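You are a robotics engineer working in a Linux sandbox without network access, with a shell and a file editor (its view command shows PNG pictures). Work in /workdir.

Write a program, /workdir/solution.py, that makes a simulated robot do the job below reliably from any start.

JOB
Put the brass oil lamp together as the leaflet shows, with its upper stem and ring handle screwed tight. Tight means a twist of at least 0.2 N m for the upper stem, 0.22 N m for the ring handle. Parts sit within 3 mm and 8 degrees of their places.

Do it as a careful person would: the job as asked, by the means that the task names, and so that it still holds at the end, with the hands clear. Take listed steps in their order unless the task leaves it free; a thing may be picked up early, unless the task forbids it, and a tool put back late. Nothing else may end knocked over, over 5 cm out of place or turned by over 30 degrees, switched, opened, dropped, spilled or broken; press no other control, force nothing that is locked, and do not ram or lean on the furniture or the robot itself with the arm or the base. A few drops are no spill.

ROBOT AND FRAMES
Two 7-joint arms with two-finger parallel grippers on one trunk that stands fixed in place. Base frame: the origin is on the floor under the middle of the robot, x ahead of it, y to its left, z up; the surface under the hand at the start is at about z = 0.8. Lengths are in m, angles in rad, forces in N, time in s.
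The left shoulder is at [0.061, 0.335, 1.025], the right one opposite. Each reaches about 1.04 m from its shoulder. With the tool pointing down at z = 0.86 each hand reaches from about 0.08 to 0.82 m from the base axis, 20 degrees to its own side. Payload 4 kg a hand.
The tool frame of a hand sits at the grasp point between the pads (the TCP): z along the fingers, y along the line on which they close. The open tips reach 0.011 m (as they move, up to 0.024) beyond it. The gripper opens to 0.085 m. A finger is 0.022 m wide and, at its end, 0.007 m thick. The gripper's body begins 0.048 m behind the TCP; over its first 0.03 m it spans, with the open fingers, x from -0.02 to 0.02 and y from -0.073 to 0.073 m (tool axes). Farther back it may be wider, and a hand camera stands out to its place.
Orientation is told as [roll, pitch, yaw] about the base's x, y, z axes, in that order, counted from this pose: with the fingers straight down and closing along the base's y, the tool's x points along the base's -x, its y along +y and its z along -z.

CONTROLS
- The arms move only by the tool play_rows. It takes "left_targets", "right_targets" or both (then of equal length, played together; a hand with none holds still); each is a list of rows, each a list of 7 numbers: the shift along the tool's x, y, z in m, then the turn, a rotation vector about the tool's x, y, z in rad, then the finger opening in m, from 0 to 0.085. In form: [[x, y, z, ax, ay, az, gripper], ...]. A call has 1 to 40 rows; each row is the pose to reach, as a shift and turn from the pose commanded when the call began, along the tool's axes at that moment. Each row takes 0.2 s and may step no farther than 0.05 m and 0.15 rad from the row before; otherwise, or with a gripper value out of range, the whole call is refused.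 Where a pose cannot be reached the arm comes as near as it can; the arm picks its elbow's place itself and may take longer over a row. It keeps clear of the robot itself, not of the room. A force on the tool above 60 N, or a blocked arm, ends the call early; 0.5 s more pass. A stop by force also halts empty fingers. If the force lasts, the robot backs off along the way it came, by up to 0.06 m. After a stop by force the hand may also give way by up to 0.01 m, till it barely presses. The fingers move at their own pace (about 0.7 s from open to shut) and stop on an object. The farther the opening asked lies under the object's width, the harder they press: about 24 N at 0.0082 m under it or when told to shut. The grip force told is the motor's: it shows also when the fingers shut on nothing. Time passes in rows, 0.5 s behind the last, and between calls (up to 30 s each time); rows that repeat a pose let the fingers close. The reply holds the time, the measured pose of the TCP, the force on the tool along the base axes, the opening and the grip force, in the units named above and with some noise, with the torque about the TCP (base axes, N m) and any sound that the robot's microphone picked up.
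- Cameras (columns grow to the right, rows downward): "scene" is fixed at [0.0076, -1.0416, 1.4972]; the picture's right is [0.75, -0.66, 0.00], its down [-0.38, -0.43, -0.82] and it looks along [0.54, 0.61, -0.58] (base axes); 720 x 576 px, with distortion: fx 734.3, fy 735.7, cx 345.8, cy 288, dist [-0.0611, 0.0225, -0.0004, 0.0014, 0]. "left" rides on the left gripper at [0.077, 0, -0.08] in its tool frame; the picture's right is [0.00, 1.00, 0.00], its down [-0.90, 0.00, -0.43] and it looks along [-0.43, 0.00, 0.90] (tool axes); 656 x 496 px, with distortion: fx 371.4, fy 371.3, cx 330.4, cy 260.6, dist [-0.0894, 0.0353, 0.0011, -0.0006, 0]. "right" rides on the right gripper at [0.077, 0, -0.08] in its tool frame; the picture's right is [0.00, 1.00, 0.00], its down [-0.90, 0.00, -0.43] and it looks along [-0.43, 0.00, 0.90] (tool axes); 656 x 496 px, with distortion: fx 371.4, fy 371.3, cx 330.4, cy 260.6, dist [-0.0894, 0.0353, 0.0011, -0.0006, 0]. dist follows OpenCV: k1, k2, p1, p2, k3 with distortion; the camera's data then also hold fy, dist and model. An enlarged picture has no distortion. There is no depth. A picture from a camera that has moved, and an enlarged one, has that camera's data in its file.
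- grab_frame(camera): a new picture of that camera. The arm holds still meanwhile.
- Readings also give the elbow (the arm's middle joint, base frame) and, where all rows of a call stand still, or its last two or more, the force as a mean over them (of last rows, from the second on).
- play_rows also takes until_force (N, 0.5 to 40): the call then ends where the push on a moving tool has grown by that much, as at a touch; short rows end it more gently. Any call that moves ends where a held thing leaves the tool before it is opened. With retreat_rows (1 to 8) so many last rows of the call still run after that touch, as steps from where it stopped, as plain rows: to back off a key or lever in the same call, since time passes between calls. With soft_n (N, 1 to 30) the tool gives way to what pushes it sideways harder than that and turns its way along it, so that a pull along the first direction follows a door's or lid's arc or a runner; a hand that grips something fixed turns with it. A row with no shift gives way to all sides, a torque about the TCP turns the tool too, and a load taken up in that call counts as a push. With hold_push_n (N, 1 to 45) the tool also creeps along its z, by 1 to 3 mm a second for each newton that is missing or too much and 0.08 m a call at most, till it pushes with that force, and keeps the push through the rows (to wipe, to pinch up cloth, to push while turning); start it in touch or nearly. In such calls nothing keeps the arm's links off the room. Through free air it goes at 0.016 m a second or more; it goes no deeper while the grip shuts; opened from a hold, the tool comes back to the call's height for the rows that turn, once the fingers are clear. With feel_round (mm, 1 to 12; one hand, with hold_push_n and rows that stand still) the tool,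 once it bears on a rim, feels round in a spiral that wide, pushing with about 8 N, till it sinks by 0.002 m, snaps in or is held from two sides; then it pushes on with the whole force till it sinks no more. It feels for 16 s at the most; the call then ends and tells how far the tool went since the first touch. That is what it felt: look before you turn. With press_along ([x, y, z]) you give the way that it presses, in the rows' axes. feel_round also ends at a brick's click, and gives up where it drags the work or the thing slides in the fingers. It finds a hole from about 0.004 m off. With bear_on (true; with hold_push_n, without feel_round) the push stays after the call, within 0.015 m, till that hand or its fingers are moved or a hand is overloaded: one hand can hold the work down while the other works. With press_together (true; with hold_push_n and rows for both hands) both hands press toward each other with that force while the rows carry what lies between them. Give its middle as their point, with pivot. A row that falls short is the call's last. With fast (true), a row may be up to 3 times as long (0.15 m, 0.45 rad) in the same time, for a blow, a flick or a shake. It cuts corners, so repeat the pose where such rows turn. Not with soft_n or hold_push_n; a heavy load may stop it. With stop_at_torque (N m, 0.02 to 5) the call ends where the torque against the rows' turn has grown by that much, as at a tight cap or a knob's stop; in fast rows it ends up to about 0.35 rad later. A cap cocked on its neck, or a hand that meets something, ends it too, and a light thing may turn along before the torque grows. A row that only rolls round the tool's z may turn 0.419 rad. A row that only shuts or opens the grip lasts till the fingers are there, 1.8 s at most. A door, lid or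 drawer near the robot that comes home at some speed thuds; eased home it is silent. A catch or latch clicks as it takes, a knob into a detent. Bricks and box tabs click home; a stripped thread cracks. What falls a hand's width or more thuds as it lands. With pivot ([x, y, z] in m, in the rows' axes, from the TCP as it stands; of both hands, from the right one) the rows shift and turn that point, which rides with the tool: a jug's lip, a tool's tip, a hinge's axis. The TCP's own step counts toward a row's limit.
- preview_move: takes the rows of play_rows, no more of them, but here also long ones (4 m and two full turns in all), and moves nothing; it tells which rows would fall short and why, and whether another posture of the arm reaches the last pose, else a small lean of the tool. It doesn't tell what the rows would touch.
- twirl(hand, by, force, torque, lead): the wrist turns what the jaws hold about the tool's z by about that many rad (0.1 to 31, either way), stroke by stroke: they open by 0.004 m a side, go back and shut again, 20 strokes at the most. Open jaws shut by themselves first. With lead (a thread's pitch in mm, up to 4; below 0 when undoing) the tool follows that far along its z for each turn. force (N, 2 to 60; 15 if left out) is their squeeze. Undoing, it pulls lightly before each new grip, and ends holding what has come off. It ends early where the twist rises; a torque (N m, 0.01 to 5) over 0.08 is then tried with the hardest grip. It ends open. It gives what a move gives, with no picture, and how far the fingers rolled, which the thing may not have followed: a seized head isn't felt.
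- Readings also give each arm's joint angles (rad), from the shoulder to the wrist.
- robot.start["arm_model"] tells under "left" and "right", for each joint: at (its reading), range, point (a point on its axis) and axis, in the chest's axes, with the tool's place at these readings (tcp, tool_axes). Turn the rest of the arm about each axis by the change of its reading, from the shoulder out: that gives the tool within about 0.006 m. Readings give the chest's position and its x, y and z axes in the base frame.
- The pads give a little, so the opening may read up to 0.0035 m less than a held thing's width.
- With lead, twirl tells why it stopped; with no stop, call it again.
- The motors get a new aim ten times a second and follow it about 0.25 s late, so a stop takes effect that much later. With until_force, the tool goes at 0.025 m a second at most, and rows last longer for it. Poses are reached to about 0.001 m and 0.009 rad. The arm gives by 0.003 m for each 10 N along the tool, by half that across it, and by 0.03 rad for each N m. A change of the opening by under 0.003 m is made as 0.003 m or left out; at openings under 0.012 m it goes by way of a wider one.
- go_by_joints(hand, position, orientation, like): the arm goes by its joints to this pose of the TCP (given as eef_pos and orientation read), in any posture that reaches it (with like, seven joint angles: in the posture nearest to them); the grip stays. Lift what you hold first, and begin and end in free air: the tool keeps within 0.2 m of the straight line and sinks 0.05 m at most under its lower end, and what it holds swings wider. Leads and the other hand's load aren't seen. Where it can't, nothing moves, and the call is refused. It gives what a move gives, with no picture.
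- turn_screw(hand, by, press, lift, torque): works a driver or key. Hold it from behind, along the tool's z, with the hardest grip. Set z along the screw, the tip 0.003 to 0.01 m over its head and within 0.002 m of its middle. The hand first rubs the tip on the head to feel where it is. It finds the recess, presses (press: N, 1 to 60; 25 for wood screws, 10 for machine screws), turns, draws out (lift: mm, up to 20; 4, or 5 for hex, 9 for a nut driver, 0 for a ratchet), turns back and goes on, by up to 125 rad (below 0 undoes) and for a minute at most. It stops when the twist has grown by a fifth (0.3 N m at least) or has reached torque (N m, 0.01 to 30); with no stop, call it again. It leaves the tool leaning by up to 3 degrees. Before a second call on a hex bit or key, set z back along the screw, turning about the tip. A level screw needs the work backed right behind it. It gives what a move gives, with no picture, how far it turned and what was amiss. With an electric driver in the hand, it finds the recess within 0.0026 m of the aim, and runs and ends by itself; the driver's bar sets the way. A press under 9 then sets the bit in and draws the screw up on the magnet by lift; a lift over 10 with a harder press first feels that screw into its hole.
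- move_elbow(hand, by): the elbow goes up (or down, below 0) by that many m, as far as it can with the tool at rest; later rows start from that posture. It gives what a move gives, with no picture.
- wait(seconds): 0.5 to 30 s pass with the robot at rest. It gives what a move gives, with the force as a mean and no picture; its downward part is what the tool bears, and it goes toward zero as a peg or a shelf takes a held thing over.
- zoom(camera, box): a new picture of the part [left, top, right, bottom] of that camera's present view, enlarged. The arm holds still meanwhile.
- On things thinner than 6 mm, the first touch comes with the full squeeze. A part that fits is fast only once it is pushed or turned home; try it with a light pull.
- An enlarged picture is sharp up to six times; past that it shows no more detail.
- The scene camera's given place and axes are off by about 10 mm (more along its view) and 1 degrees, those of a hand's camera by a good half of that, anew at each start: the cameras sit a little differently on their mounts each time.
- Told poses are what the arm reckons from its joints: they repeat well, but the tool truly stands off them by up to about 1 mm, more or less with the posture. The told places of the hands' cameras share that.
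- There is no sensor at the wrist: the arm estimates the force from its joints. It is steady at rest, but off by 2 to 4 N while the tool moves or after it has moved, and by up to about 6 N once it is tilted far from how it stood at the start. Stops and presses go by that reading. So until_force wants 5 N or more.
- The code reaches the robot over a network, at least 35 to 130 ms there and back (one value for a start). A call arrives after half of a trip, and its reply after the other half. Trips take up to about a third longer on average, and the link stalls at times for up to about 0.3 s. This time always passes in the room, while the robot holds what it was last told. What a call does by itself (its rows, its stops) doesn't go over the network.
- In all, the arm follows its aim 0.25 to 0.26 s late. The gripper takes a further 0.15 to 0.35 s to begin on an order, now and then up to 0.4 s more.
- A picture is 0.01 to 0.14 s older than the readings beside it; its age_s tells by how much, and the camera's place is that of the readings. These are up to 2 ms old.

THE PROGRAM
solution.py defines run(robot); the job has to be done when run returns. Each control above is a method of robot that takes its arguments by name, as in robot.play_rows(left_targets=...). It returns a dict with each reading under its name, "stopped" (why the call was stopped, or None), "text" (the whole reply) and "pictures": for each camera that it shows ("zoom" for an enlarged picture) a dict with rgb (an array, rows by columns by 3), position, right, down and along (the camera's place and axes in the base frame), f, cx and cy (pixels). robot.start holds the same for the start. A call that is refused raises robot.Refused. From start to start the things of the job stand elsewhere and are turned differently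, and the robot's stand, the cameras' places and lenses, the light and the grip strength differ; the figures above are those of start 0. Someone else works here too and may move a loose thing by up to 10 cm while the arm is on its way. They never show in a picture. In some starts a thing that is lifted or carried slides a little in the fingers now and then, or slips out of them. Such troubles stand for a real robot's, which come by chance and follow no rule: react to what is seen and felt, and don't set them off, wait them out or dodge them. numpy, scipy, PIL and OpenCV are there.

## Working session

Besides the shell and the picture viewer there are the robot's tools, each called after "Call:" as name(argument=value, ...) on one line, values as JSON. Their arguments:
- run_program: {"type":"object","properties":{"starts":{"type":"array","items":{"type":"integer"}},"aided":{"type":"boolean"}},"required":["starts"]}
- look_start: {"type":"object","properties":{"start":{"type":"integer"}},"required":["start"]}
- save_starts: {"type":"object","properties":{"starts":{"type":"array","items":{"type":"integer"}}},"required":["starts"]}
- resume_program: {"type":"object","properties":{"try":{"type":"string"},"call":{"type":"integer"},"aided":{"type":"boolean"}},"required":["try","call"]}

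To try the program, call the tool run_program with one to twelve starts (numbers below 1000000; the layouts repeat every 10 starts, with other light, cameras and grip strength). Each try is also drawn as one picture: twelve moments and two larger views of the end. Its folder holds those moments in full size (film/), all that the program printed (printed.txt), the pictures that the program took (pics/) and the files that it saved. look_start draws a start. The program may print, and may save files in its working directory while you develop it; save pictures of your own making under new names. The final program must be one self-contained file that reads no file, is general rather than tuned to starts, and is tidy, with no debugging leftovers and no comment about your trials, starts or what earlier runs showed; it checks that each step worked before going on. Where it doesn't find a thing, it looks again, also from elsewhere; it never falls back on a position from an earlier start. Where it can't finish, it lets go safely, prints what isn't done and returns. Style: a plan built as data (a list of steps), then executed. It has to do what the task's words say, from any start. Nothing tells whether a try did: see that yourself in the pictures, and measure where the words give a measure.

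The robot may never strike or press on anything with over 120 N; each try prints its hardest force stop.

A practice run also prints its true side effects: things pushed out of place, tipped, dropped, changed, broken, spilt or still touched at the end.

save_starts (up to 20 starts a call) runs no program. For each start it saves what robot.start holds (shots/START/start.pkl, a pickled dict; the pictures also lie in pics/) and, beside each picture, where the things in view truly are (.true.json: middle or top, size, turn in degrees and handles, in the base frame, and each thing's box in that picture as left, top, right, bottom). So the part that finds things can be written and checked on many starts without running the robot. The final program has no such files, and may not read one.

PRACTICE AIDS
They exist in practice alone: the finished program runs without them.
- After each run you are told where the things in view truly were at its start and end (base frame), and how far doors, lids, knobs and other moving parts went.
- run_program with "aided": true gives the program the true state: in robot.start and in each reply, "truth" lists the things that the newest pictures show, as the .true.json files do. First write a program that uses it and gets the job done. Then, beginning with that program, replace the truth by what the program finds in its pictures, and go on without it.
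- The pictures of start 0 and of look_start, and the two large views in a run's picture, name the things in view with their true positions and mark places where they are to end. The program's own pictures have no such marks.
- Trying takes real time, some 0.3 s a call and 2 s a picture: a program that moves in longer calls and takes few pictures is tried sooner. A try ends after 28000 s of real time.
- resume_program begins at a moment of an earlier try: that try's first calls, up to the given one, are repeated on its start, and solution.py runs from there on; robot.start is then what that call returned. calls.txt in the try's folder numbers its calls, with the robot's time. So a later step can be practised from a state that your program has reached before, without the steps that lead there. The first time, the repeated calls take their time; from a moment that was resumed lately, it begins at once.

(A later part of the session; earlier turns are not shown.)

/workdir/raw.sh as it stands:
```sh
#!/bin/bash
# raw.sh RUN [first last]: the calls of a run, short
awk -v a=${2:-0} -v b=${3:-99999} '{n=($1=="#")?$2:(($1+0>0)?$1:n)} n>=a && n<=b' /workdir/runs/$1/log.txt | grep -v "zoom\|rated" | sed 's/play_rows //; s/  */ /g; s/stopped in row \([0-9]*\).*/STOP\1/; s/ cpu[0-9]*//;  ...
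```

```bash
cd /workdir; cat src/c_parts.py
```

```text
# ---------------------------------------------------------------- the lamp's parts, in mm, each standing upright

@dataclass(eq=False)
class Kind:
    """A sort of part.

    grips: (width, heading of the closing line in degrees, lowest and highest place that the pads touch).
    turns: how many turns about its axis look alike, 0 for a round part.
    brass: the heights between which it always shows brass.
    rough_grips: further grips, good enough to shift it but not to mount it.
    """
    name: str
    shape: Shape
    grips: list
    turns: int = 0
    flips: bool = False
    count: int = 1
    brass: tuple = (0, 200)
    rough_grips: tuple = ()

    @property
    def height(self):
        return self.shape.high[2]


def font_lofts():
    lofts = [lathe([(4.3, 0), (14.7, 0), (24.4, 6), (27.5, 15.6), (26.5, 24), (25.1, 40), (21.8, 40), (21.8, 6),
                    (7, 6), (7, 34), (4.3, 34)])]
    for quarter in spin(np.arange(4) * np.pi / 2):
        lofts += [apply(quarter, loft) for loft in (
            tube((24, 0, 14.9), (42.5, 0, 13.2), 4.7), tube((42.5, 0, 13.2), (55.5, 0, 21), 4.7),
            lathe([(0, 21), (5.7, 21), (9, 25.2), (9, 40), (5.2, 40), (5.2, 29), (0, 29)], 20,
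                  pose(p=CUP_RADIUS * EX)))]
    return lofts


def bar_lofts():
    lofts = [lathe([(4.3, 0), (10, 0), (10, 14.2), (4.3, 14.2)])]
    for x in (SLOT_RADIUS / MM, -SLOT_RADIUS / MM):
        lofts += [prism(oblong(21.9, 2.8, np.sign(x) * 30.9), 3, 9.2),
                  prism(oblong(5.3, 12.2, x), 0.6, 16, pocket=(oblong(2.35, 8.4, x), 3))]
    return lofts


def ring_lofts():
    around = np.arange(16) * np.pi / 8
    return [lathe([(4.4, 0), (10.9, 0), (10.9, 11.8), (5.9, 18), (0, 18), (0, 10), (4.4, 10)], 24),
            lathe(np.c_[16 + 3.25 * np.cos(around), 3.25 * np.sin(around)], 32, pose(rot(EX * np.pi / 2), UP * 34.9 * MM))]


def shade_lofts():
    half = [(7.6, 12.1), (23.8, 28.3), (26.7, 49.9), (19.9, 65.5)]
    on_edge = pose(np.array([[0.0, 0, 1], [1, 0, 0], [0, 1, 0]]))
    return [prism(half + [(0, 72.5)] + [(-y, z) for y, z in half[::-1]], -0.95, 0.95, on_edge),
            prism(oblong(7.5, 6.05, 0, 6.05), -1.95, 1.95, on_edge)]


CUP_RADIUS, SLOT_RADIUS = 58 * MM, 58 * MM

FOOT = Kind("lamp foot", Shape(lathe(
    [(0, 0), (64.6, 0), (64.8, 3.8), (64.1, 6.2), (52, 13.1), (23, 20), (15.7, 23.7), (16.1, 26.1), (16.3, 27.7),
     (3.6, 27.7), (3.6, 171), (3, 172), (0, 172)], 48)), [(7.8, 0, 90, 110)])
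BALUSTER = Kind("baluster", Shape(lathe(
    [(4.4, 0), (13.8, 0), (14, 3.9), (8.9, 7), (14.4, 14), (14.8, 17.6), (8.9, 31), (12.8, 33.8), (13, 38),
     (4.4, 38)])), [(32.5, 0, 13, 19)])
PAN = Kind("drip pan", Shape(lathe(
    [(4.4, 0), (30, 0), (53.7, 7.6), (54.1, 8.3), (52.8, 8.1), (30, 2), (12.1, 2), (12.1, 15.8), (4.4, 15.8)], 48)),
    [(24.2, 0, 7, 16)])
BEAD = Kind("brass bead", Shape(lathe([(4.4, 0), (9, 0), (13.2, 5), (13.2, 13), (9, 18), (4.4, 18)])),
            [(27, 0, 6, 12)], flips=True)
FONT = Kind("oil font", Shape(*font_lofts()), [(55.4, 45, 15, 24)], turns=4)
WICK = Kind("wick holder", Shape(lathe(
    [(0, 0), (2.7, 0), (4.55, 2), (4.55, 12), (7.75, 12), (7.75, 25.6), (3.3, 28.3), (3.3, 34), (2, 36.5), (0, 36.5)], 24)),
    [(15.8, 0, 13, 25)], count=4, brass=(0, 28))
LID = Kind("font lid", Shape(lathe([(4.4, 0), (25.8, 0), (26, 2.8), (20.2, 7.7), (10, 10), (10, 20), (4.4, 20)])),
           [(20, 0, 12, 20)])
STEM = Kind("upper stem", Shape(lathe(
    [(4, 0), (12.9, 0), (12.9, 16.1), (6.8, 20), (10.5, 27.7), (6.8, 34.2), (11.9, 37), (11.9, 40), (3.75, 40),
     (3.75, 75), (3, 76), (0, 76), (0, 12), (4, 12)], 24)), [(26.2, 0, 7, 16), (7.6, 0, 48, 62)])
BAR = Kind("shade bar", Shape(*bar_lofts()), [(20, 90, 3, 13)], turns=2)
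COLLAR = Kind("fluted collar", Shape(
    lathe([(4.8, 1.6), (9.4, 1.6), (14.4, 4.8), (14.4, 11.2), (13.7, 12), (4.8, 12)], 32, flutes=(8, 0.128)),
    lathe([(4.4, 1), (5.4, 0), (8.9, 0), (8.9, 1.6), (4.4, 1.6)])), [(27, 22.5, 5.5, 11.5), (29, 0, 5.5, 11.5)], turns=8)
RING = Kind("ring handle", Shape(*ring_lofts()), [(22, 90, 3, 11), (22, 0, 4, 11.5), (6.4, 90, 46, 53)], turns=2,
            rough_grips=((38.5, 0, 34, 36),))
SHADE = Kind("lamp shade", Shape(*shade_lofts()), [(2, 0, 50, 62)], turns=2, count=2, brass=(13, 74))
KINDS = (FOOT, FONT, PAN, BAR, SHADE, LID, STEM, RING, BALUSTER, BEAD, COLLAR, WICK)


@dataclass(eq=False)
class Thing:
    """One part: its pose, the part that bears it once mounted, whether it has gone astray, and the turns that it was screwed."""
    kind: Kind
    T: np.ndarray
    host: "Thing" = None
    lost: bool = False
    wound: float = 0.0

    @property
    def body(self):
        return self.kind.shape, self.T

    @property
    def middle(self):
        return apply(self.T, self.kind.shape.middle)

    @property
    def corners(self):
        return apply(self.T, self.kind.shape.vertices)


# ---------------------------------------------------------------- the gripper, in its tool frame

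CAMERA = pose(rot(rotvec(np.array([[0, -0.9026, -0.4305], [1, 0, 0], [0, -0.4305, 0.9026]]))), (0.077, 0.0, -0.081))
WIDE_OPEN = 0.085


def fingertip(gap):
    """How far beyond the TCP the fingers reach."""
    return np.sqrt(0.05706 ** 2 - (0.0375 - (WIDE_OPEN - gap) / 2) ** 2) - 0.0324


def gripper_boxes(gap):
    """Lower and upper corners of boxes that hold the half of the hand at positive y."""
    tip, y = fingertip(gap) / MM, gap / 2 / MM
    boxes = [((-6.7, y, tip - 5), (6.7, y + 7.5, tip)),
             ((-11, y, tip - 38), (11, y + 7.5, tip - 3.4)),
             ((-8, y, tip - 38), (8, y + 13.5, tip - 12)),
             ((-14, y + 1, tip - 58), (14, y + 32, tip - 36)),
             ((-20, min(y + 1, 7 + y / 3), -48), (20, y + 22, tip - 42)),
             ((-21, -75, -82), (21, 75, -47)),
             ((-54, -30, -122), (0, 30, -78)),
             ((0, -25, -120), (97, 25, -77)),
             ((0, -50, -165), (93, 50, -130)),
             ((-46, -46, -330), (46, 46, -82))]
    return np.moveaxis(np.array(boxes, np.float32), 1, 0) * MM


@functools.cache
def finger_shape(gap_mm, boxes=4):
    """The fingers, or with more of the boxes the whole hand."""
    low, high = gripper_boxes(gap_mm * MM)[:, :boxes] / MM
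    return Shape(*[prism(oblong((b[0] - a[0]) / 2 + 1.5, (b[1] - a[1]) / 2 + 0.7, 0, side * (a[1] + b[1]) / 2), a[2], b[2] + 1.5)
                   for a, b in zip(low, high) for side in (1, -1)])


def open_pads():
    """The two pads of the open hand, with their rounded ends."""
    around = np.linspace(0, np.pi / 2, 6)
    corner = np.c_[5.55 + 5.25 * np.cos(around), 5.35 + 5.25 * np.sin(around)]
    outline = np.r_[[(10.8, -26.9)], corner, corner[::-1] * (-1, 1), [(-10.8, -26.9)]]
    return Shape(*[prism(outline, y, y + 6.75, pose(rot(EX * np.pi / 2))) for y in (42.8, -49.55)])


def fingers_in(view):
    """The fingers that stand in a hand camera's own picture."""
    return [(finger_shape(round(view.gap / MM)), view.tool)]


def hand_room(tools, gap, points, most=30 * MM):
    """For each tool pose, how far the hand stays from the nearest of these points; below zero if it is inside."""
    low, high = gripper_boxes(gap)
    room = np.full(len(tools), most)
    points = points.astype(np.float32)
    for first in range(0, len(tools), 40):
        T = tools[first:first + 40].astype(np.float32)
        local = (points - T[:, None, :3, 3]) @ T[:, :3, :3]
        local[..., 1] = np.abs(local[..., 1])
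        k, n = np.nonzero(((local > low.min(0) - most) & (local < high.max(0) + most)).all(-1))
        out = np.maximum(low - local[k, n, None], local[k, n, None] - high)
        distance = np.sqrt((np.maximum(out, 0) ** 2).sum(-1)) + np.minimum(out.max(-1), 0)
        np.minimum.at(room, first + k, distance.min(-1, initial=most))
    return room


@functools.lru_cache(64)
def hand_corners(gap):
    """Corners and edge middles of the hand's boxes."""
    low, high = gripper_boxes(gap)
    mix = np.array(list(itertools.product((0, 1), (0, 1), (0, 0.5, 1))))
    half = (low[:, None] + (high - low)[:, None] * mix).reshape(-1, 3)
    return np.concatenate([half, half * (1, -1, 1)])
```

```bash
cd /workdir && W=210 ./raw.sh 072_start110 505 634
```

```text
# 505 slid [ 0.63 0.02 0. ]
# 505 check lamp foot [0.56 0.79] [22. 57.] [-0.07 0.06 -0.06] [ 0. 0. -0.]
# 505 check oil font [0.69 0.51] [298. 410.] [ 0.11 -0.08 0.49] [0. 0. 0.02]
# 505 check wick holder [0.74 0.62] [17. 74.] [ 0.22 0.57 -0.4 ] [0. -0.71 0.09]
# 505 check wick holder [0.72 0.57] [91. 81.] [ 0.74 -0.53 -0.52] [ 0.36 0.26 -0.21]
# 505 check wick holder [0.69 0.35] [92. 85.] [-0.49 -0.34 -0.44] [ 0.32 -0.26 -0.01]
# 505 check wick holder [nan 0.7] [ 0. 71.] [ 0.54 0.06 -0.14] [ 0.12 0.11 -0.31]
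# 505 check font lid [0.84 0.55] [228. 203.] [-0.51 -0.21 -1. ] [-0.29 -0.33 -0.06]
# 505 CHECKPOINT s9
# 505 plan upper stem 24 1 right 2.20 w26/m4.9 | tilt 42 az -39 camz -0.67 open 44 c 1.21 | tilt 50 az 75 camz 0.77 open 44 c 0.41
506 t856 go_by_joints l {'position': [0.562, 0.056, 1.056]} -> [ 561.8 56.1 1055.2] F [ 0.5 -1.6 -0.4] M [ 0.24 0.13 -0.1 ] gap 37.7/0 
507 t860 go_by_joints l {'position': [0.528, 0.123, 1.153]} -> [ 528. 122.9 1152.7] F [ 1.1 -2.5 -0.4] M [ 0.23 0.32 -0.08] gap 37.7/0 
508 t862 r n1 [g44.2] -> [ 527.6 -302.8 1151.9] F [ 0.5 -2.4 0.9] M [-0.02 0.27 0.31] gap 44.7/0 
509 t866 go_by_joints r {'position': [0.56, -0.232, 1.09]} -> [ 559.7 -232.6 1089.9] F [ 0.3 -1.2 0.8] M [-0.06 0.05 0.05] gap 44.7/0 
510 t871 go_by_joints r {'position': [0.601, -0.137, 1.049]} -> [ 601.4 -137.6 1048.2] F [ 0.9 -1.9 0.3] M [0.31 0. 0.09] gap 44.7/0 
511 t876 go_by_joints r {'position': [0.698, -0.381, 0.877]} -> [ 697.5 -381.5 876.4] F [-2.4 -2.1 4.4] M [0.7 0.34 0.28] gap 44.7/0 
512 t876 r n1 [-0.51 0.67 -0.71 -0.03 -0.12 -0.2 44.2 ] -> [ 698.2 -380.1 877.6] F [-0.5 -2.2 5.2] M [0.73 0.52 0.29] gap 44.7/0 
# 513 pick upper stem right [0.75] [223.] [ 0.29 -0.39 0.04] -0.08
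514 t878 r n1 [-0.32 -0.96 0.71 0.02 0.06 0.54 44.2 ] -> [ 697.7 -381.3 876.5] F [-0.5 -2.1 4.2] M [0.6 0.47 0.34] gap 44.7/0 
515 t880 r n9 [-0.85 0.28 44.64 0.01 -0.07 -0.22 44.2 ] {'until_force': 12} -> [ 722.1 -401.3 844.7] F [-1.7 -3.4 2.5] M [0.61 0.44 0.56] gap 44.7/0 
516 t882 r n1 [g0.] -> [ 722.2 -401.1 845.2] F [-2.2 -3.7 3.4] M [0.55 0.51 0.48] gap 25.2/24 
# 516 gripped 25.20 26.20 23.8
517 t884 r n5 [-22.78 -0.12 -24.99 0. 0. 0. 0. ] -> [ 722.1 -400.4 879.2] F [-0.1 -2.8 2.8] M [0.59 0.43 0.38] gap 25.2/23 
# 517 come down True
518 t885 r n3 [ 0.05 0.06 -60. 0.05 -0.04 0.09 0. ] -> [ 690.5 -375. 923.3] F [-0.9 -2.2 2.6] M [0.73 0.26 0.37] gap 25.2/24 
519 t892 go_by_joints r {'position': [0.6, -0.15, 1.074]} -> [ 599.3 -149.9 1073.8] F [ 0.1 -0.5 -1.2] M [-0.08 -0.08 0.02] gap 25.2/24 
520 t894 r n3 [ 0.65 0.32 60.09 -0.1 -0.04 -0.02 0. ] -> [ 611.6 -104.6 1035.5] F [-0.3 -1.5 -2.2] M [-0.2 -0.04 0.16] gap 25.2/24 
521 t894 r n1 [-0.35 0.5 -1.24 -0.1 -0.02 -0.02 0. ] -> [ 612.2 -106.6 1035.8] F [ 0.4 -1.6 -1.9] M [-0.05 0.06 0.3 ] gap 25.2/24 
522 t896 r n6 [-19.36 -0.56 17.02 -0.01 -0.02 -0.09 0. ] {'until_force': 7} -> [ 612.1 -106.1 1010.7] F [ 0.5 -0.9 -0.7] M [-0.09 -0.01 0.18] gap 25.2/23 
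# 524 line up [ 0.15 -0.56 0. ] [-0.07 1.03 -0.71] (0.62 0.61 0.73 0.78)
# 524 sight upper stem [0.73 0.8 ] [ 2.34 -0.18 0.08] [ 0.28 -0.53 0.35] lamp [0.76 0.83] [45. 36.] [-0.18 0.1 -0.16] -0.00
525 t898 r n3 [ -7.48 -44.42 -9.33 0. 0. 0. 0. ] -> [ 565.5 -106.5 1010.6] F [-0.4 -0.5 -1.1] M [-0.06 -0.17 0.14] gap 25.2/24 
# 527 line up [ 0.68 -0.34 0. ] [-0.1 0.55 -1.18] (0.58 0.60 0.73 0.71)
# 527 sight upper stem [0.73 0.81] [ 0.38 0.59 -0.31] [-0.07 0.18 0.28] lamp [0.85 0.21] [129. 36.] [0.75 0.3 0.28] 0.00
528 t901 r n5 [ 1.66 45.58 12.92 0.1 0.45 -0.31 0. ] -> [ 612.5 -107.1 1003.5] F [-1. 0.2 -1. ] M [-0.22 -0.08 -0.11] gap 25.2/24 
529 t902 r n3 [-4.72 0.05 3.08 -0.07 0.16 -0.32 0. ] -> [ 612.7 -107.9 997.9] F [-0.7 -0.6 -1.7] M [0.15 0. 0.01] gap 25.2/24 
# 529 over [ 0.29 -0.14 0. ]
530 t905 r n13 [-9.24 -0.41 7.64 0.01 -0.36 -0.25 0. ] {'until_force': 6} -> [ 611.8 -108.1 986.4] F [ 0. -1.4 -1. ] M [0.04 0. 0.16] gap 25.2/24 
# 530 entry False [-0.61 -0.34 -7.5 ]
532 t906 r n1 [g44.2] -> [ 611.8 -108.2 986.5] F [ 0.6 -1.4 -0.4] M [ 0.02 -0.05 0.17] gap 44.7/0 
533 t908 r n4 [ 0.07 0.01 -45. 0. 0. 0. 44.2 ] -> [ 603.2 -141. 1014.6] F [-0.1 -1.3 -0.5] M [0.07 0.21 0.05] gap 44.7/0 
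# 535 slid [-0.61 0.43 0. ]
# 535 check lamp foot [ nan 0.79] [ 0. 88.] [ 0.08 -0.27 0.02] [0. 0. 0.]
# 535 check oil font [0.59 0.54] [536. 313.] [-0.07 0.43 -0.08] [0. 0. -0.14]
# 535 check wick holder [0.78 0.68] [83. 87.] [-0.09 0.46 -0.08] [ 0.04 -0.62 0.39]
# 535 check wick holder [0.7 0.69] [74. 55.] [ 0.18 -0.07 -0.15] [-0.39 0.2 0. ]
# 535 check wick holder [0.72 0.58] [75. 82.] [-0.47 -0.57 -0.39] [-0.39 -0.38 0.28]
# 535 check wick holder [0.65 0.53] [88. 58.] [-0.28 0.71 0.06] [ 0.15 -0.35 -0.01]
# 535 check upper stem [0.82 0.57] [292. 226.] [-0.83 0.77 -0.82] [ 0.21 0.04 -0.34]
# 535 CHECKPOINT s10
# 535 screw right 0.23 [ 0.28 0.8 -0.38 0.71 0.27 1.67 0.26] brace 1.10
536 t910 r n1 [g44.] -> [ 603.3 -141. 1014.9] F [-0.1 -1.2 -1.1] M [0.17 0.1 0.07] gap 44.7/0 
537 t913 r n7 [ 142.29 2.25 -119.05 0.04 0.04 0.07 44. ] -> [ 601.8 -141.5 1200.6] F [-0.2 -0.9 -0.7] M [0.17 0.11 0.04] gap 44.7/0 
538 t914 r n5 [-39.01 -9.65 70.41 5.05 -25.85 12.8 44. ] -> [ 601.4 -111. 1125.6] F [ 0. -1.5 -0.2] M [ 0.18 0.14 -0.07] gap 44.7/0 
539 t917 go_by_joints r {'position': [0.616, -0.091, 1.084]} -> [ 616.3 -90.2 1083.6] F [ 0.4 -2.5 0.8] M [ 0.43 0.08 -0.11] gap 44.7/0 
540 t918 r n2 [-0.33 0.27 40.16 0. -0.11 -0.1 44. ] -> [ 615.9 -91.4 1043.3] F [ 1.6 -1.9 -0.1] M [0.18 0.5 0.15] gap 44.7/0 
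541 t919 r n1 [ 0.96 0.25 -1.34 0. -0.06 0.01 44. ] -> [ 617.3 -90.9 1044.7] F [ 0.9 -2.1 -0.1] M [0.29 0.14 0.01] gap 44.7/0 
# 543 pick upper stem right [0.72 0.82] [232. 219.] [-0.67 0.22 -1.48] 0.00
544 t920 r n1 [-0.7 -1.02 1.53 0. -0.06 0.01 44. ] -> [ 616.3 -90.4 1043.2] F [ 1.3 -2.3 1. ] M [ 0.49 0.31 -0.13] gap 44.7/0 
545 t923 r n10 [-0.39 0.04 45.03 0. -0.06 0.01 44. ] {'until_force': 12} -> [615.5 -91.4 997.6] F [ 1.1 -2.8 0.5] M [ 0.42 0.18 -0.1 ] gap 44.7/0 
546 t926 r n7 [ 0. 0. 0. 0. 0. -153.55 44. ] -> [615.7 -91.3 998.3] F [ 0.4 -2.7 -0.6] M [0.44 0.21 0.04] gap 44.7/0 
547 t927 r n1 [ 0.22 -0.03 -1.34 0. 0. 0. 44. ] -> [615.8 -90.7 999.6] F [-0.1 -2.5 -0.6] M [0.52 0.16 0.12] gap 44.7/0 
548 t928 r n1 [ 0. 0. 0. 0. 0. -14.94 44. ] -> [616.2 -91.6 999.7] F [ 1.2 -3.2 1.4] M [ 0.41 0.41 -0.04] gap 44.7/0 
549 t929 r n1 [ 0.47 0.55 0.06 0. 0. 0. 44. ] -> [615. -91. 999.9] F [ 1.5 -1.4 0.7] M [ 0.21 0.46 -0.07] gap 44.7/0 
550 preview_move r n18 [ 0. 0. 0. 0. 0. 395.37 44. ] 
# 550 left 5.92 6.90
551 t931 r n1 [g0.] -> [ 615.2 -91.3 1000. ] F [ 4.1 -2.5 0.5] M [ 0.35 0.42 -0.06] gap 26.0/23 
552 t938 r n18 [ 0. 0. 0. 0. 0. 395.37 0. ] {1.0} -> [614.8 -90.4 998.7] F [ 3.5 -1. -1.4] M [0.44 0.33 0.01] gap 25.5/24 
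553 t940 r n1 [g44.] -> [614.9 -90.5 999.3] F [ 0.3 -2.4 -0.3] M [0.46 0.09 0.26] gap 43.7/0 
# 553 wring 6.90 1.00 False 6.90 twist -0.25 [615.38 -91.22] 4.06 wound 1.10 25.50 23.5
# 553 steady (1.10 [-0.14 -0.96 -0.26] -0.97 0.04)
554 t942 l n1 [g39.] -> [ 528. 122.9 1152.6] F [ 0.1 -0.2 0.1] M [0.22 0.12 0.02] gap 37.7/0 
555 t945 go_by_joints l {'position': [0.66, 0.079, 0.962]} -> [660.7 79.4 961.8] F [ 1.6 -2.6 1. ] M [ 0.43 0.19 -0.28] gap 37.7/0 
556 t946 l n2 [-0.09 -0.72 59.79 0.04 -0.11 -0.2 39. ] -> [651.5 22.1 946. ] F [ 1.3 -0.4 1.4] M [ 0.37 0.11 -0.07] gap 37.7/0 
557 t947 l n1 [-0.18 0.37 0.21 -0.04 0.29 -0.02 39. ] -> [651.4 21.9 946.5] F [ 1.1 -1.2 0.6] M [ 0.2 0.19 -0.06] gap 37.7/0 
# 558 pick oil font left [0.48] [477.] [-0.36 -0.31 -0.6 ] 0.59
559 t948 l n1 [ 0.9 -1.07 0.46 -0.6 -0.34 0.14 39. ] -> [650.4 21.7 945.2] F [ 0.7 -0.6 0.8] M [0.32 0.19 0.03] gap 37.7/0 
560 t951 l n9 [-0.05 -0.02 44.79 -0.11 0.29 -0.07 39. ] {'until_force': 12} -> [644.4 -21.2 934.4] F [ 1.6 -1.1 1. ] M [ 0.35 0.27 -0.15] gap 37.7/0 
561 t952 l n1 [g0.] -> [645.4 -21.4 934.2] F [ 1.2 -1.2 1.1] M [ 0.38 0.29 -0.12] gap 17.7/23 
# 561 braced 17.70 23.4 [ 1.2 -1.2 1.1]
562 t955 r n8 [ 0. 0. 0. 0. 0. -180.01 44. ] -> [615.3 -90.8 999.6] F [ 0.6 -2.7 0.4] M [0.63 0.08 0.16] gap 43.7/0 
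563 t956 r n1 [ 0.22 0.59 1.33 0. 0. 0. 44. ] -> [615.2 -90.8 998.2] F [ 0.6 -2.3 0. ] M [0.47 0.04 0.31] gap 43.7/0 
564 t958 r n1 [g23.] -> [615.1 -90.6 998.1] F [ 0.6 -2.4 0.1] M [0.55 0.05 0.32] gap 25.5/18 
565 t960 r n5 [ 0. 0. 0. 0. 0. 114.16 23. ] {0.25} -> [616. -89.5 997.6] F [ 4.7 -0.1 -0.3] M [0.41 0.05 0.23] gap 25.5/18 
566 t961 r n1 [g44.] -> [615.9 -89.4 997.7] F [ 1.1 -2. 0.5] M [0.35 0.1 0.19] gap 43.9/0 
# 566 wring 1.99 0.25 False 2.00 twist 0.04 [615.38 -91.22] 2.96 wound 1.42 25.50 18.3
567 t965 r n8 [ 0. 0. 0. 0. 0. -180.01 44. ] -> [614.7 -91.1 998.3] F [ 0.3 -2. 1. ] M [0.44 0.12 0.03] gap 43.9/0 
568 t966 r n1 [ 0.08 0.85 0.43 0. 0. 0. 44. ] -> [615.7 -91.6 998. ] F [ 0.7 -1.6 0.8] M [ 0.34 0.22 -0.13] gap 43.9/0 
569 t967 r n1 [g23.] -> [615.6 -91.5 998. ] F [ 0.8 -1.3 1.1] M [ 0.26 0.2 -0.18] gap 25.5/18 
570 t968 r n8 [ 0. 0. 0. 0. 0. 175.76 23. ] {0.25} -> [615.6 -91.5 997.9] F [ 0.2 -1.3 0.7] M [0.29 0.13 0.19] gap 25.5/18 STOP2
571 t970 r n1 [g44.] -> [615.6 -91.5 997.9] F [ 0.4 -1.6 0.6] M [0.34 0.17 0.21] gap 43.9/0 
# 571 wring 3.07 0.25 True 0.17 twist -0.02 [615.38 -91.22] 3.26 wound 1.44 25.50 17.6
572 t971 r n1 [g23.] -> [615.6 -91.5 998. ] F [ 0.5 -1.5 0.8] M [0.34 0.18 0.22] gap 25.5/18 
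573 t974 r n8 [ 0. 0. 0. 0. 0. 168.37 23. ] {0.25} -> [616.2 -89.8 997.5] F [-0.6 1.7 0. ] M [ 0.33 -0.04 -0.01] gap 25.5/18 
574 t975 r n1 [g44.] -> [615.7 -91.4 998.1] F [ 0.8 -2.6 0.8] M [0.41 0.18 0.04] gap 43.9/0 
# 574 wring 2.94 0.25 False 2.94 twist -0.05 [615.78 -90.47] 2.86 wound 1.91 25.50 18.5
575 t978 r n8 [ 0. 0. 0. 0. 0. -180.01 44. ] -> [615.3 -91.2 997.1] F [ 0.6 -1.6 -0.9] M [0.2 0.24 0.24] gap 43.9/0 
576 t979 r n1 [ 0.75 0.32 -0.16 0. 0. 0. 44. ] -> [615.9 -91.2 998.6] F [ 0.9 -3.3 0.1] M [0.43 0.28 0.05] gap 43.9/0 
577 t981 r n1 [g23.] -> [616.1 -90.7 998.4] F [ 0.9 -2.6 0.7] M [0.62 0.2 0.18] gap 26.0/19 
578 t984 r n8 [ 0. 0. 0. 0. 0. 178.05 23. ] {0.25} -> [615.7 -90.7 997.9] F [-1.6 -3.3 0. ] M [ 0.43 0.21 -0.04] gap 25.5/19 
579 t985 r n1 [g44.] -> [616.6 -91.4 997.7] F [-0.2 -2.9 0. ] M [0.48 0.06 0. ] gap 43.9/0 
# 579 wring 3.11 0.25 False 3.12 twist -0.04 [615.78 -90.52] 3.26 wound 2.41 25.50 18.9
580 t988 r n8 [ 0. 0. 0. 0. 0. -180.01 44. ] -> [616.4 -91.5 998.2] F [-0.3 -3.2 0.7] M [0.49 0.18 0.04] gap 43.9/0 
581 t989 r n1 [ 0.56 -0.77 1.56 0. 0. 0. 44. ] -> [615.3 -89.8 996.8] F [ 0.7 -4.2 0.8] M [0.64 0.34 0.18] gap 43.9/0 
582 t991 r n1 [g23.] -> [616.1 -90.1 996.9] F [ 0.2 -2.3 0.8] M [0.34 0.17 0.26] gap 25.5/19 
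 TEXT heard: thud
583 t994 r n8 [ 0. 0. 0. 0. 0. 180.01 23. ] {0.25} -> [615.5 -91.2 996.2] F [ 0.4 -5.3 0.5] M [0.31 0.35 0.14] gap 25.5/18 
 TEXT heard: thud, thud, thud, thud
584 t995 r n1 [g44.] -> [615.9 -90. 996.1] F [-0.3 -2.8 1.6] M [0.55 0.27 0.07] gap 43.9/0 
# 584 wring 3.14 0.25 False 3.15 twist 0.07 [615.68 -90.47] 1.56 wound 2.91 25.50 18.1
585 t998 r n8 [ 0. 0. 0. 0. 0. -180.01 44. ] -> [616.3 -90.3 996.8] F [ 0.7 -2.1 1.9] M [0.38 0.29 0.18] gap 43.9/0 
586 t999 r n1 [-0.51 -0.33 0.8 0. 0. 0. 44. ] -> [615.2 -90.2 995.3] F [ 0.6 -1.8 0. ] M [0.43 0.23 0.29] gap 43.9/0 
587 t1001 r n1 [g23.] -> [615.6 -91.1 995.9] F [ 0.9 -3.9 -0.4] M [0.13 0.15 0.31] gap 25.5/18 
588 t1004 r n8 [ 0. 0. 0. 0. 0. 180.01 23. ] {0.25} -> [615.9 -90.1 995.2] F [ 4.4 -0.7 -0.8] M [ 0.49 0.22 -0.02] gap 25.5/18 
589 t1006 r n1 [g44.] -> [614.9 -90.5 995.7] F [ 0.8 -2.2 -0.8] M [0.42 0.22 0.1 ] gap 43.9/0 
# 589 wring 3.14 0.25 False 3.14 twist -0.12 [615.63 -90.42] 0.56 wound 3.41 25.50 18.0
590 t1009 r n8 [ 0. 0. 0. 0. 0. -180.01 44. ] -> [615.3 -90.7 995.8] F [-0.6 -2.9 0. ] M [ 0.45 -0.02 0.03] gap 43.9/0 
591 t1010 r n1 [ 0.26 0.38 0.42 0. 0. 0. 44. ] -> [615.3 -90.6 995.7] F [-1.2 -2.8 -0.7] M [ 0.44 -0.14 0.13] gap 43.9/0 
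592 t1011 r n1 [g23.] -> [616.1 -90.9 995.5] F [-0.3 -3.2 -1.6] M [ 0.38 -0.13 -0.04] gap 25.5/18 
593 t1017 r n8 [ 0. 0. 0. 0. 0. 180.01 23. ] {0.25} -> [615.9 -90.5 994.8] F [ 1.9 -2.8 0.1] M [0.5 0.45 0.18] gap 25.5/18 
594 t1018 r n1 [g44.] -> [615.9 -90.4 994.8] F [ 1.7 -2.7 0.1] M [0.49 0.46 0.14] gap 43.9/0 
# 594 wring 3.14 0.25 False 3.14 twist 0.04 [615.88 -90.52] 0.16 wound 3.91 25.50 18.0
595 t1021 r n8 [ 0. 0. 0. 0. 0. -180.01 44. ] -> [615.8 -90.9 994.5] F [ 0.5 -3.2 -0.3] M [0.58 0.13 0.21] gap 43.9/0 
596 t1022 r n1 [ 0.26 0.11 -0.26 0. 0. 0. 44. ] -> [615.7 -90.6 995. ] F [ 0.7 -2.7 -0.4] M [0.42 0.08 0.25] gap 43.9/0 
597 t1023 r n1 [g23.] -> [616.3 -90.3 995.1] F [ 0.5 -2. -1.2] M [0.21 0.15 0.04] gap 25.5/18 
598 t1025 r n8 [ 0. 0. 0. 0. 0. 180.01 23. ] {0.25} -> [616.2 -90.8 994.9] F [ 0.2 -3.7 0.7] M [0.24 0.3 0. ] gap 26.0/19 STOP3
599 t1026 r n1 [g44.] -> [616.2 -90.8 995. ] F [ 1.4 -3.3 0.1] M [0.35 0.32 0.16] gap 43.9/0 
# 599 wring 3.14 0.25 True 0.67 twist -0.16 [615.88 -90.52] 0.26 wound 4.01 26.00 18.8
600 t1028 r n1 [g0.] -> [616.2 -90.7 995. ] F [ 1.3 -3.3 0.1] M [0.33 0.28 0.16] gap 26.0/24 
601 t1030 r n20 [ 0. 0. 0. 0. 0. 34.38 0. ] {0.25} -> [616.1 -90.9 994.9] F [ 0.3 -3. -0.9] M [0.41 0.04 0.2 ] gap 25.5/23 STOP6
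602 t1031 r n1 [g44.] -> [616.1 -90.9 995. ] F [ 0.3 -3. -1. ] M [0.43 0.05 0.17] gap 43.9/0 
# 602 wring 0.60 0.25 True 0.14 twist 0.03 [615.88 -90.52] 0.26 wound 4.04 25.50 23.4
603 t1032 r n1 [g0.] -> [616.1 -90.8 995. ] F [ 0.3 -3. -0.9] M [0.46 0.05 0.18] gap 25.5/24 
604 t1038 r n20 [ 0. 0. 0. 0. 0. 34.38 0. ] {0.42} -> [616.1 -90.9 994.9] F [ 1.1 -3. 0.5] M [0.45 0.31 0.06] gap 26.8/23 
605 t1039 r n1 [g44.] -> [616.2 -90.8 995. ] F [ 1.1 -2.3 0. ] M [0.28 0.29 0.03] gap 43.9/0 
# 605 wring 0.60 0.42 False 0.60 twist 0.03 [615.88 -90.52] 0.26 wound 4.13 26.80 23.3
606 t1043 r n8 [ 0. 0. 0. 0. 0. -180.01 44. ] -> [616. -90.9 994.9] F [ 0.9 -3. -0.6] M [ 0.47 0.29 -0.03] gap 43.9/0 
607 t1044 r n1 [ 0.04 0.2 0.26 0. 0. 0. 44. ] -> [616.2 -91. 994.8] F [ 0.7 -3. -0.1] M [ 0.48 0.29 -0.09] gap 43.9/0 
608 t1045 r n1 [g23.] -> [616.3 -90.9 995. ] F [ 0.9 -2.9 -0.5] M [ 0.41 0.27 -0.08] gap 26.8/19 
609 t1046 r n8 [ 0. 0. 0. 0. 0. 180.01 23. ] {0.25} -> [615.4 -90.6 994.8] F [-0.8 -2.1 0.5] M [ 0.33 -0.06 0. ] gap 26.0/16 STOP2
610 t1048 r n1 [g44.] -> [615.5 -90.6 994.8] F [ 0.2 -1.9 0.4] M [ 0.32 -0.04 0. ] gap 43.9/0 
# 610 wring 3.14 0.25 True 0.28 twist 0.00 [615.88 -90.52] 0.16 wound 4.18 26.00 16.1
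611 t1049 r n1 [g0.] -> [615.4 -90.6 994.9] F [-0.1 -2. 0.7] M [ 0.3 -0.06 0.01] gap 26.0/24 
612 t1050 r n20 [ 0. 0. 0. 0. 0. 34.38 0. ] {0.25} -> [615.3 -90.5 994.9] F [ 1.1 -2.4 1.5] M [0.51 0.16 0.2 ] gap 26.0/24 STOP2
613 t1052 r n1 [g44.] -> [615.4 -90.5 994.9] F [ 1.1 -2.3 1. ] M [0.56 0.12 0.1 ] gap 43.9/0 
# 613 wring 0.60 0.25 True 0.00 twist 0.10 [615.88 -90.52] 0.26 wound 4.18 26.00 23.7
614 t1053 r n1 [g0.] -> [615.3 -90.5 994.9] F [ 1.2 -2.3 1.4] M [0.51 0.14 0.15] gap 26.0/23 
615 t1060 r n20 [ 0. 0. 0. 0. 0. 34.38 0. ] {0.42} -> [615.9 -90.6 995. ] F [ 0.9 -2.5 -1.2] M [ 0.46 0.35 -0.02] gap 26.0/24 
616 t1061 r n1 [g44.] -> [615.9 -90.6 995. ] F [ 0.8 -2.4 -1.2] M [0.46 0.35 0.01] gap 44.5/0 
# 616 wring 0.60 0.42 False 0.61 twist -0.03 [615.88 -90.52] 0.36 wound 4.27 26.00 24.0
617 t1063 r n1 [g0.] -> [615.9 -90.6 995. ] F [ 0.9 -2.3 -1.1] M [0.44 0.37 0. ] gap 26.0/24 
618 t1065 r n20 [ 0. 0. 0. 0. 0. 34.38 0. ] {0.25} -> [615.8 -90.1 995.1] F [ 1.6 -2.2 -1. ] M [ 0.4 0.29 -0.05] gap 25.5/24 STOP6
619 t1066 r n1 [g44.] -> [615.8 -90.1 995.1] F [ 1.4 -2.4 -0.9] M [0.37 0.29 0.08] gap 43.7/0 
# 619 wring 0.60 0.25 True 0.13 twist -0.13 [615.88 -90.52] 0.46 wound 4.30 25.50 23.5
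620 t1067 l n1 [g39.] -> [645.2 -21.6 933.8] F [ 1.2 -1.1 0.3] M [ 0.25 0.31 -0.06] gap 38.7/0 
621 t1069 l n4 [ 0.18 0.37 -45. 0. 0. 0. 39. ] -> [651.4 21.7 944.8] F [-0.2 -2.5 0.2] M [0.27 0.11 0.01] gap 38.7/0 
622 t1070 r n4 [ 0.18 -0.41 -45. 0. 0. 0. 44. ] -> [ 614.9 -90.2 1040.5] F [ 0.6 -2.9 -0.2] M [0.51 0.17 0.08] gap 43.7/0 
# 624 slid [-0.2 -0.1 0. ]
# 624 check lamp foot [ nan 0.73] [ 0. 137.] [-0.25 -0.08 -0.07] [0. 0. 0.]
# 624 check oil font [0.59 0.43] [477. 432.] [ 0.46 0. 0.27] [0. 0. 0.06]
# 624 check wick holder [0.11 0.3 ] [77. 91.] [0.69 1.47 0.17] [ 0.4 -0.13 -0.05]
# 624 check wick holder [0.58 0.46] [66. 15.] [ 0.24 -0.2 -0.32] [ 0.2 0.12 -0.03]
# 624 check wick holder [ nan 0.31] [ 0. 18.] [-0.29 0.48 -0.42] [ 0.03 0.01 -0.06]
# 624 check wick holder [0.66 0.56] [65. 91.] [-0.09 0.53 -0.1 ] [ 1.18 0.07 -0.01]
# 624 check upper stem [0.81 0.66] [227. 239.] [-0.83 0.42 -1.02] [-0.23 -0.04 0.02]
625 t1074 go_by_joints l {'position': [0.528, 0.123, 1.153]} -> [ 527.8 123.2 1152.2] F [ 0.2 -1.8 -1.3] M [0.18 0.2 0.07] gap 38.7/0 
626 t1076 r n1 [g85.] -> [ 615.3 -90. 1040.4] F [ 0.8 -3. -0.5] M [0.76 0.28 0.08] gap 84.8/0 
627 t1078 r n6 [ 23.65 -44.53 -39.49 -10.89 -9.44 -32.21 85. ] -> [ 566.2 -82.1 1080.1] F [ 0.3 -2.2 0.9] M [0.44 0.22 0.44] gap 84.8/0 
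628 t1080 r n7 [ 65.01 -29.23 -39.27 -6.88 -15.41 -37.93 85. ] -> [ 490.1 -63.3 1101.2] F [ 0.3 -2.9 1.2] M [0.5 0.22 0.62] gap 84.8/0 
630 t1082 r n10 [ 54.62 -82.98 79.65 -1.08 38.55 46.5 85. ] -> [ 483.2 -145.9 1004.9] F [ 1.2 -1.7 -0.5] M [0.33 0.2 0.01] gap 84.8/0 
631 t1086 go_by_joints r {'position': [0.564, -0.212, 1.034]} -> [ 564.1 -212.3 1033.9] F [ 0.2 -0.5 -2.6] M [ 0.33 -0.16 0.09] gap 84.8/0 
633 t1090 go_by_joints r {'position': [0.542, -0.117, 1.108]} -> [ 542.1 -117. 1107.9] F [ 0.1 -2.5 0.4] M [0.48 0.23 0. ] gap 84.8/0 
# 634 slid [0.54 0.07 0. ]
# 634 check oil font [0.59 0.61 0.41] [313. 128. 206.] [ 0.06 -0.03 0.07] [ 0. 0. -0.19]
# 634 check wick holder [0.19 0.07 0.29] [89. 81. 79.] [-0.81 0.27 -0.18] [-0.29 0.75 0.23]
# 634 SETBACK screw the upper stem not in its seat: wick holder
# 634 CHECKPOINT trouble
```

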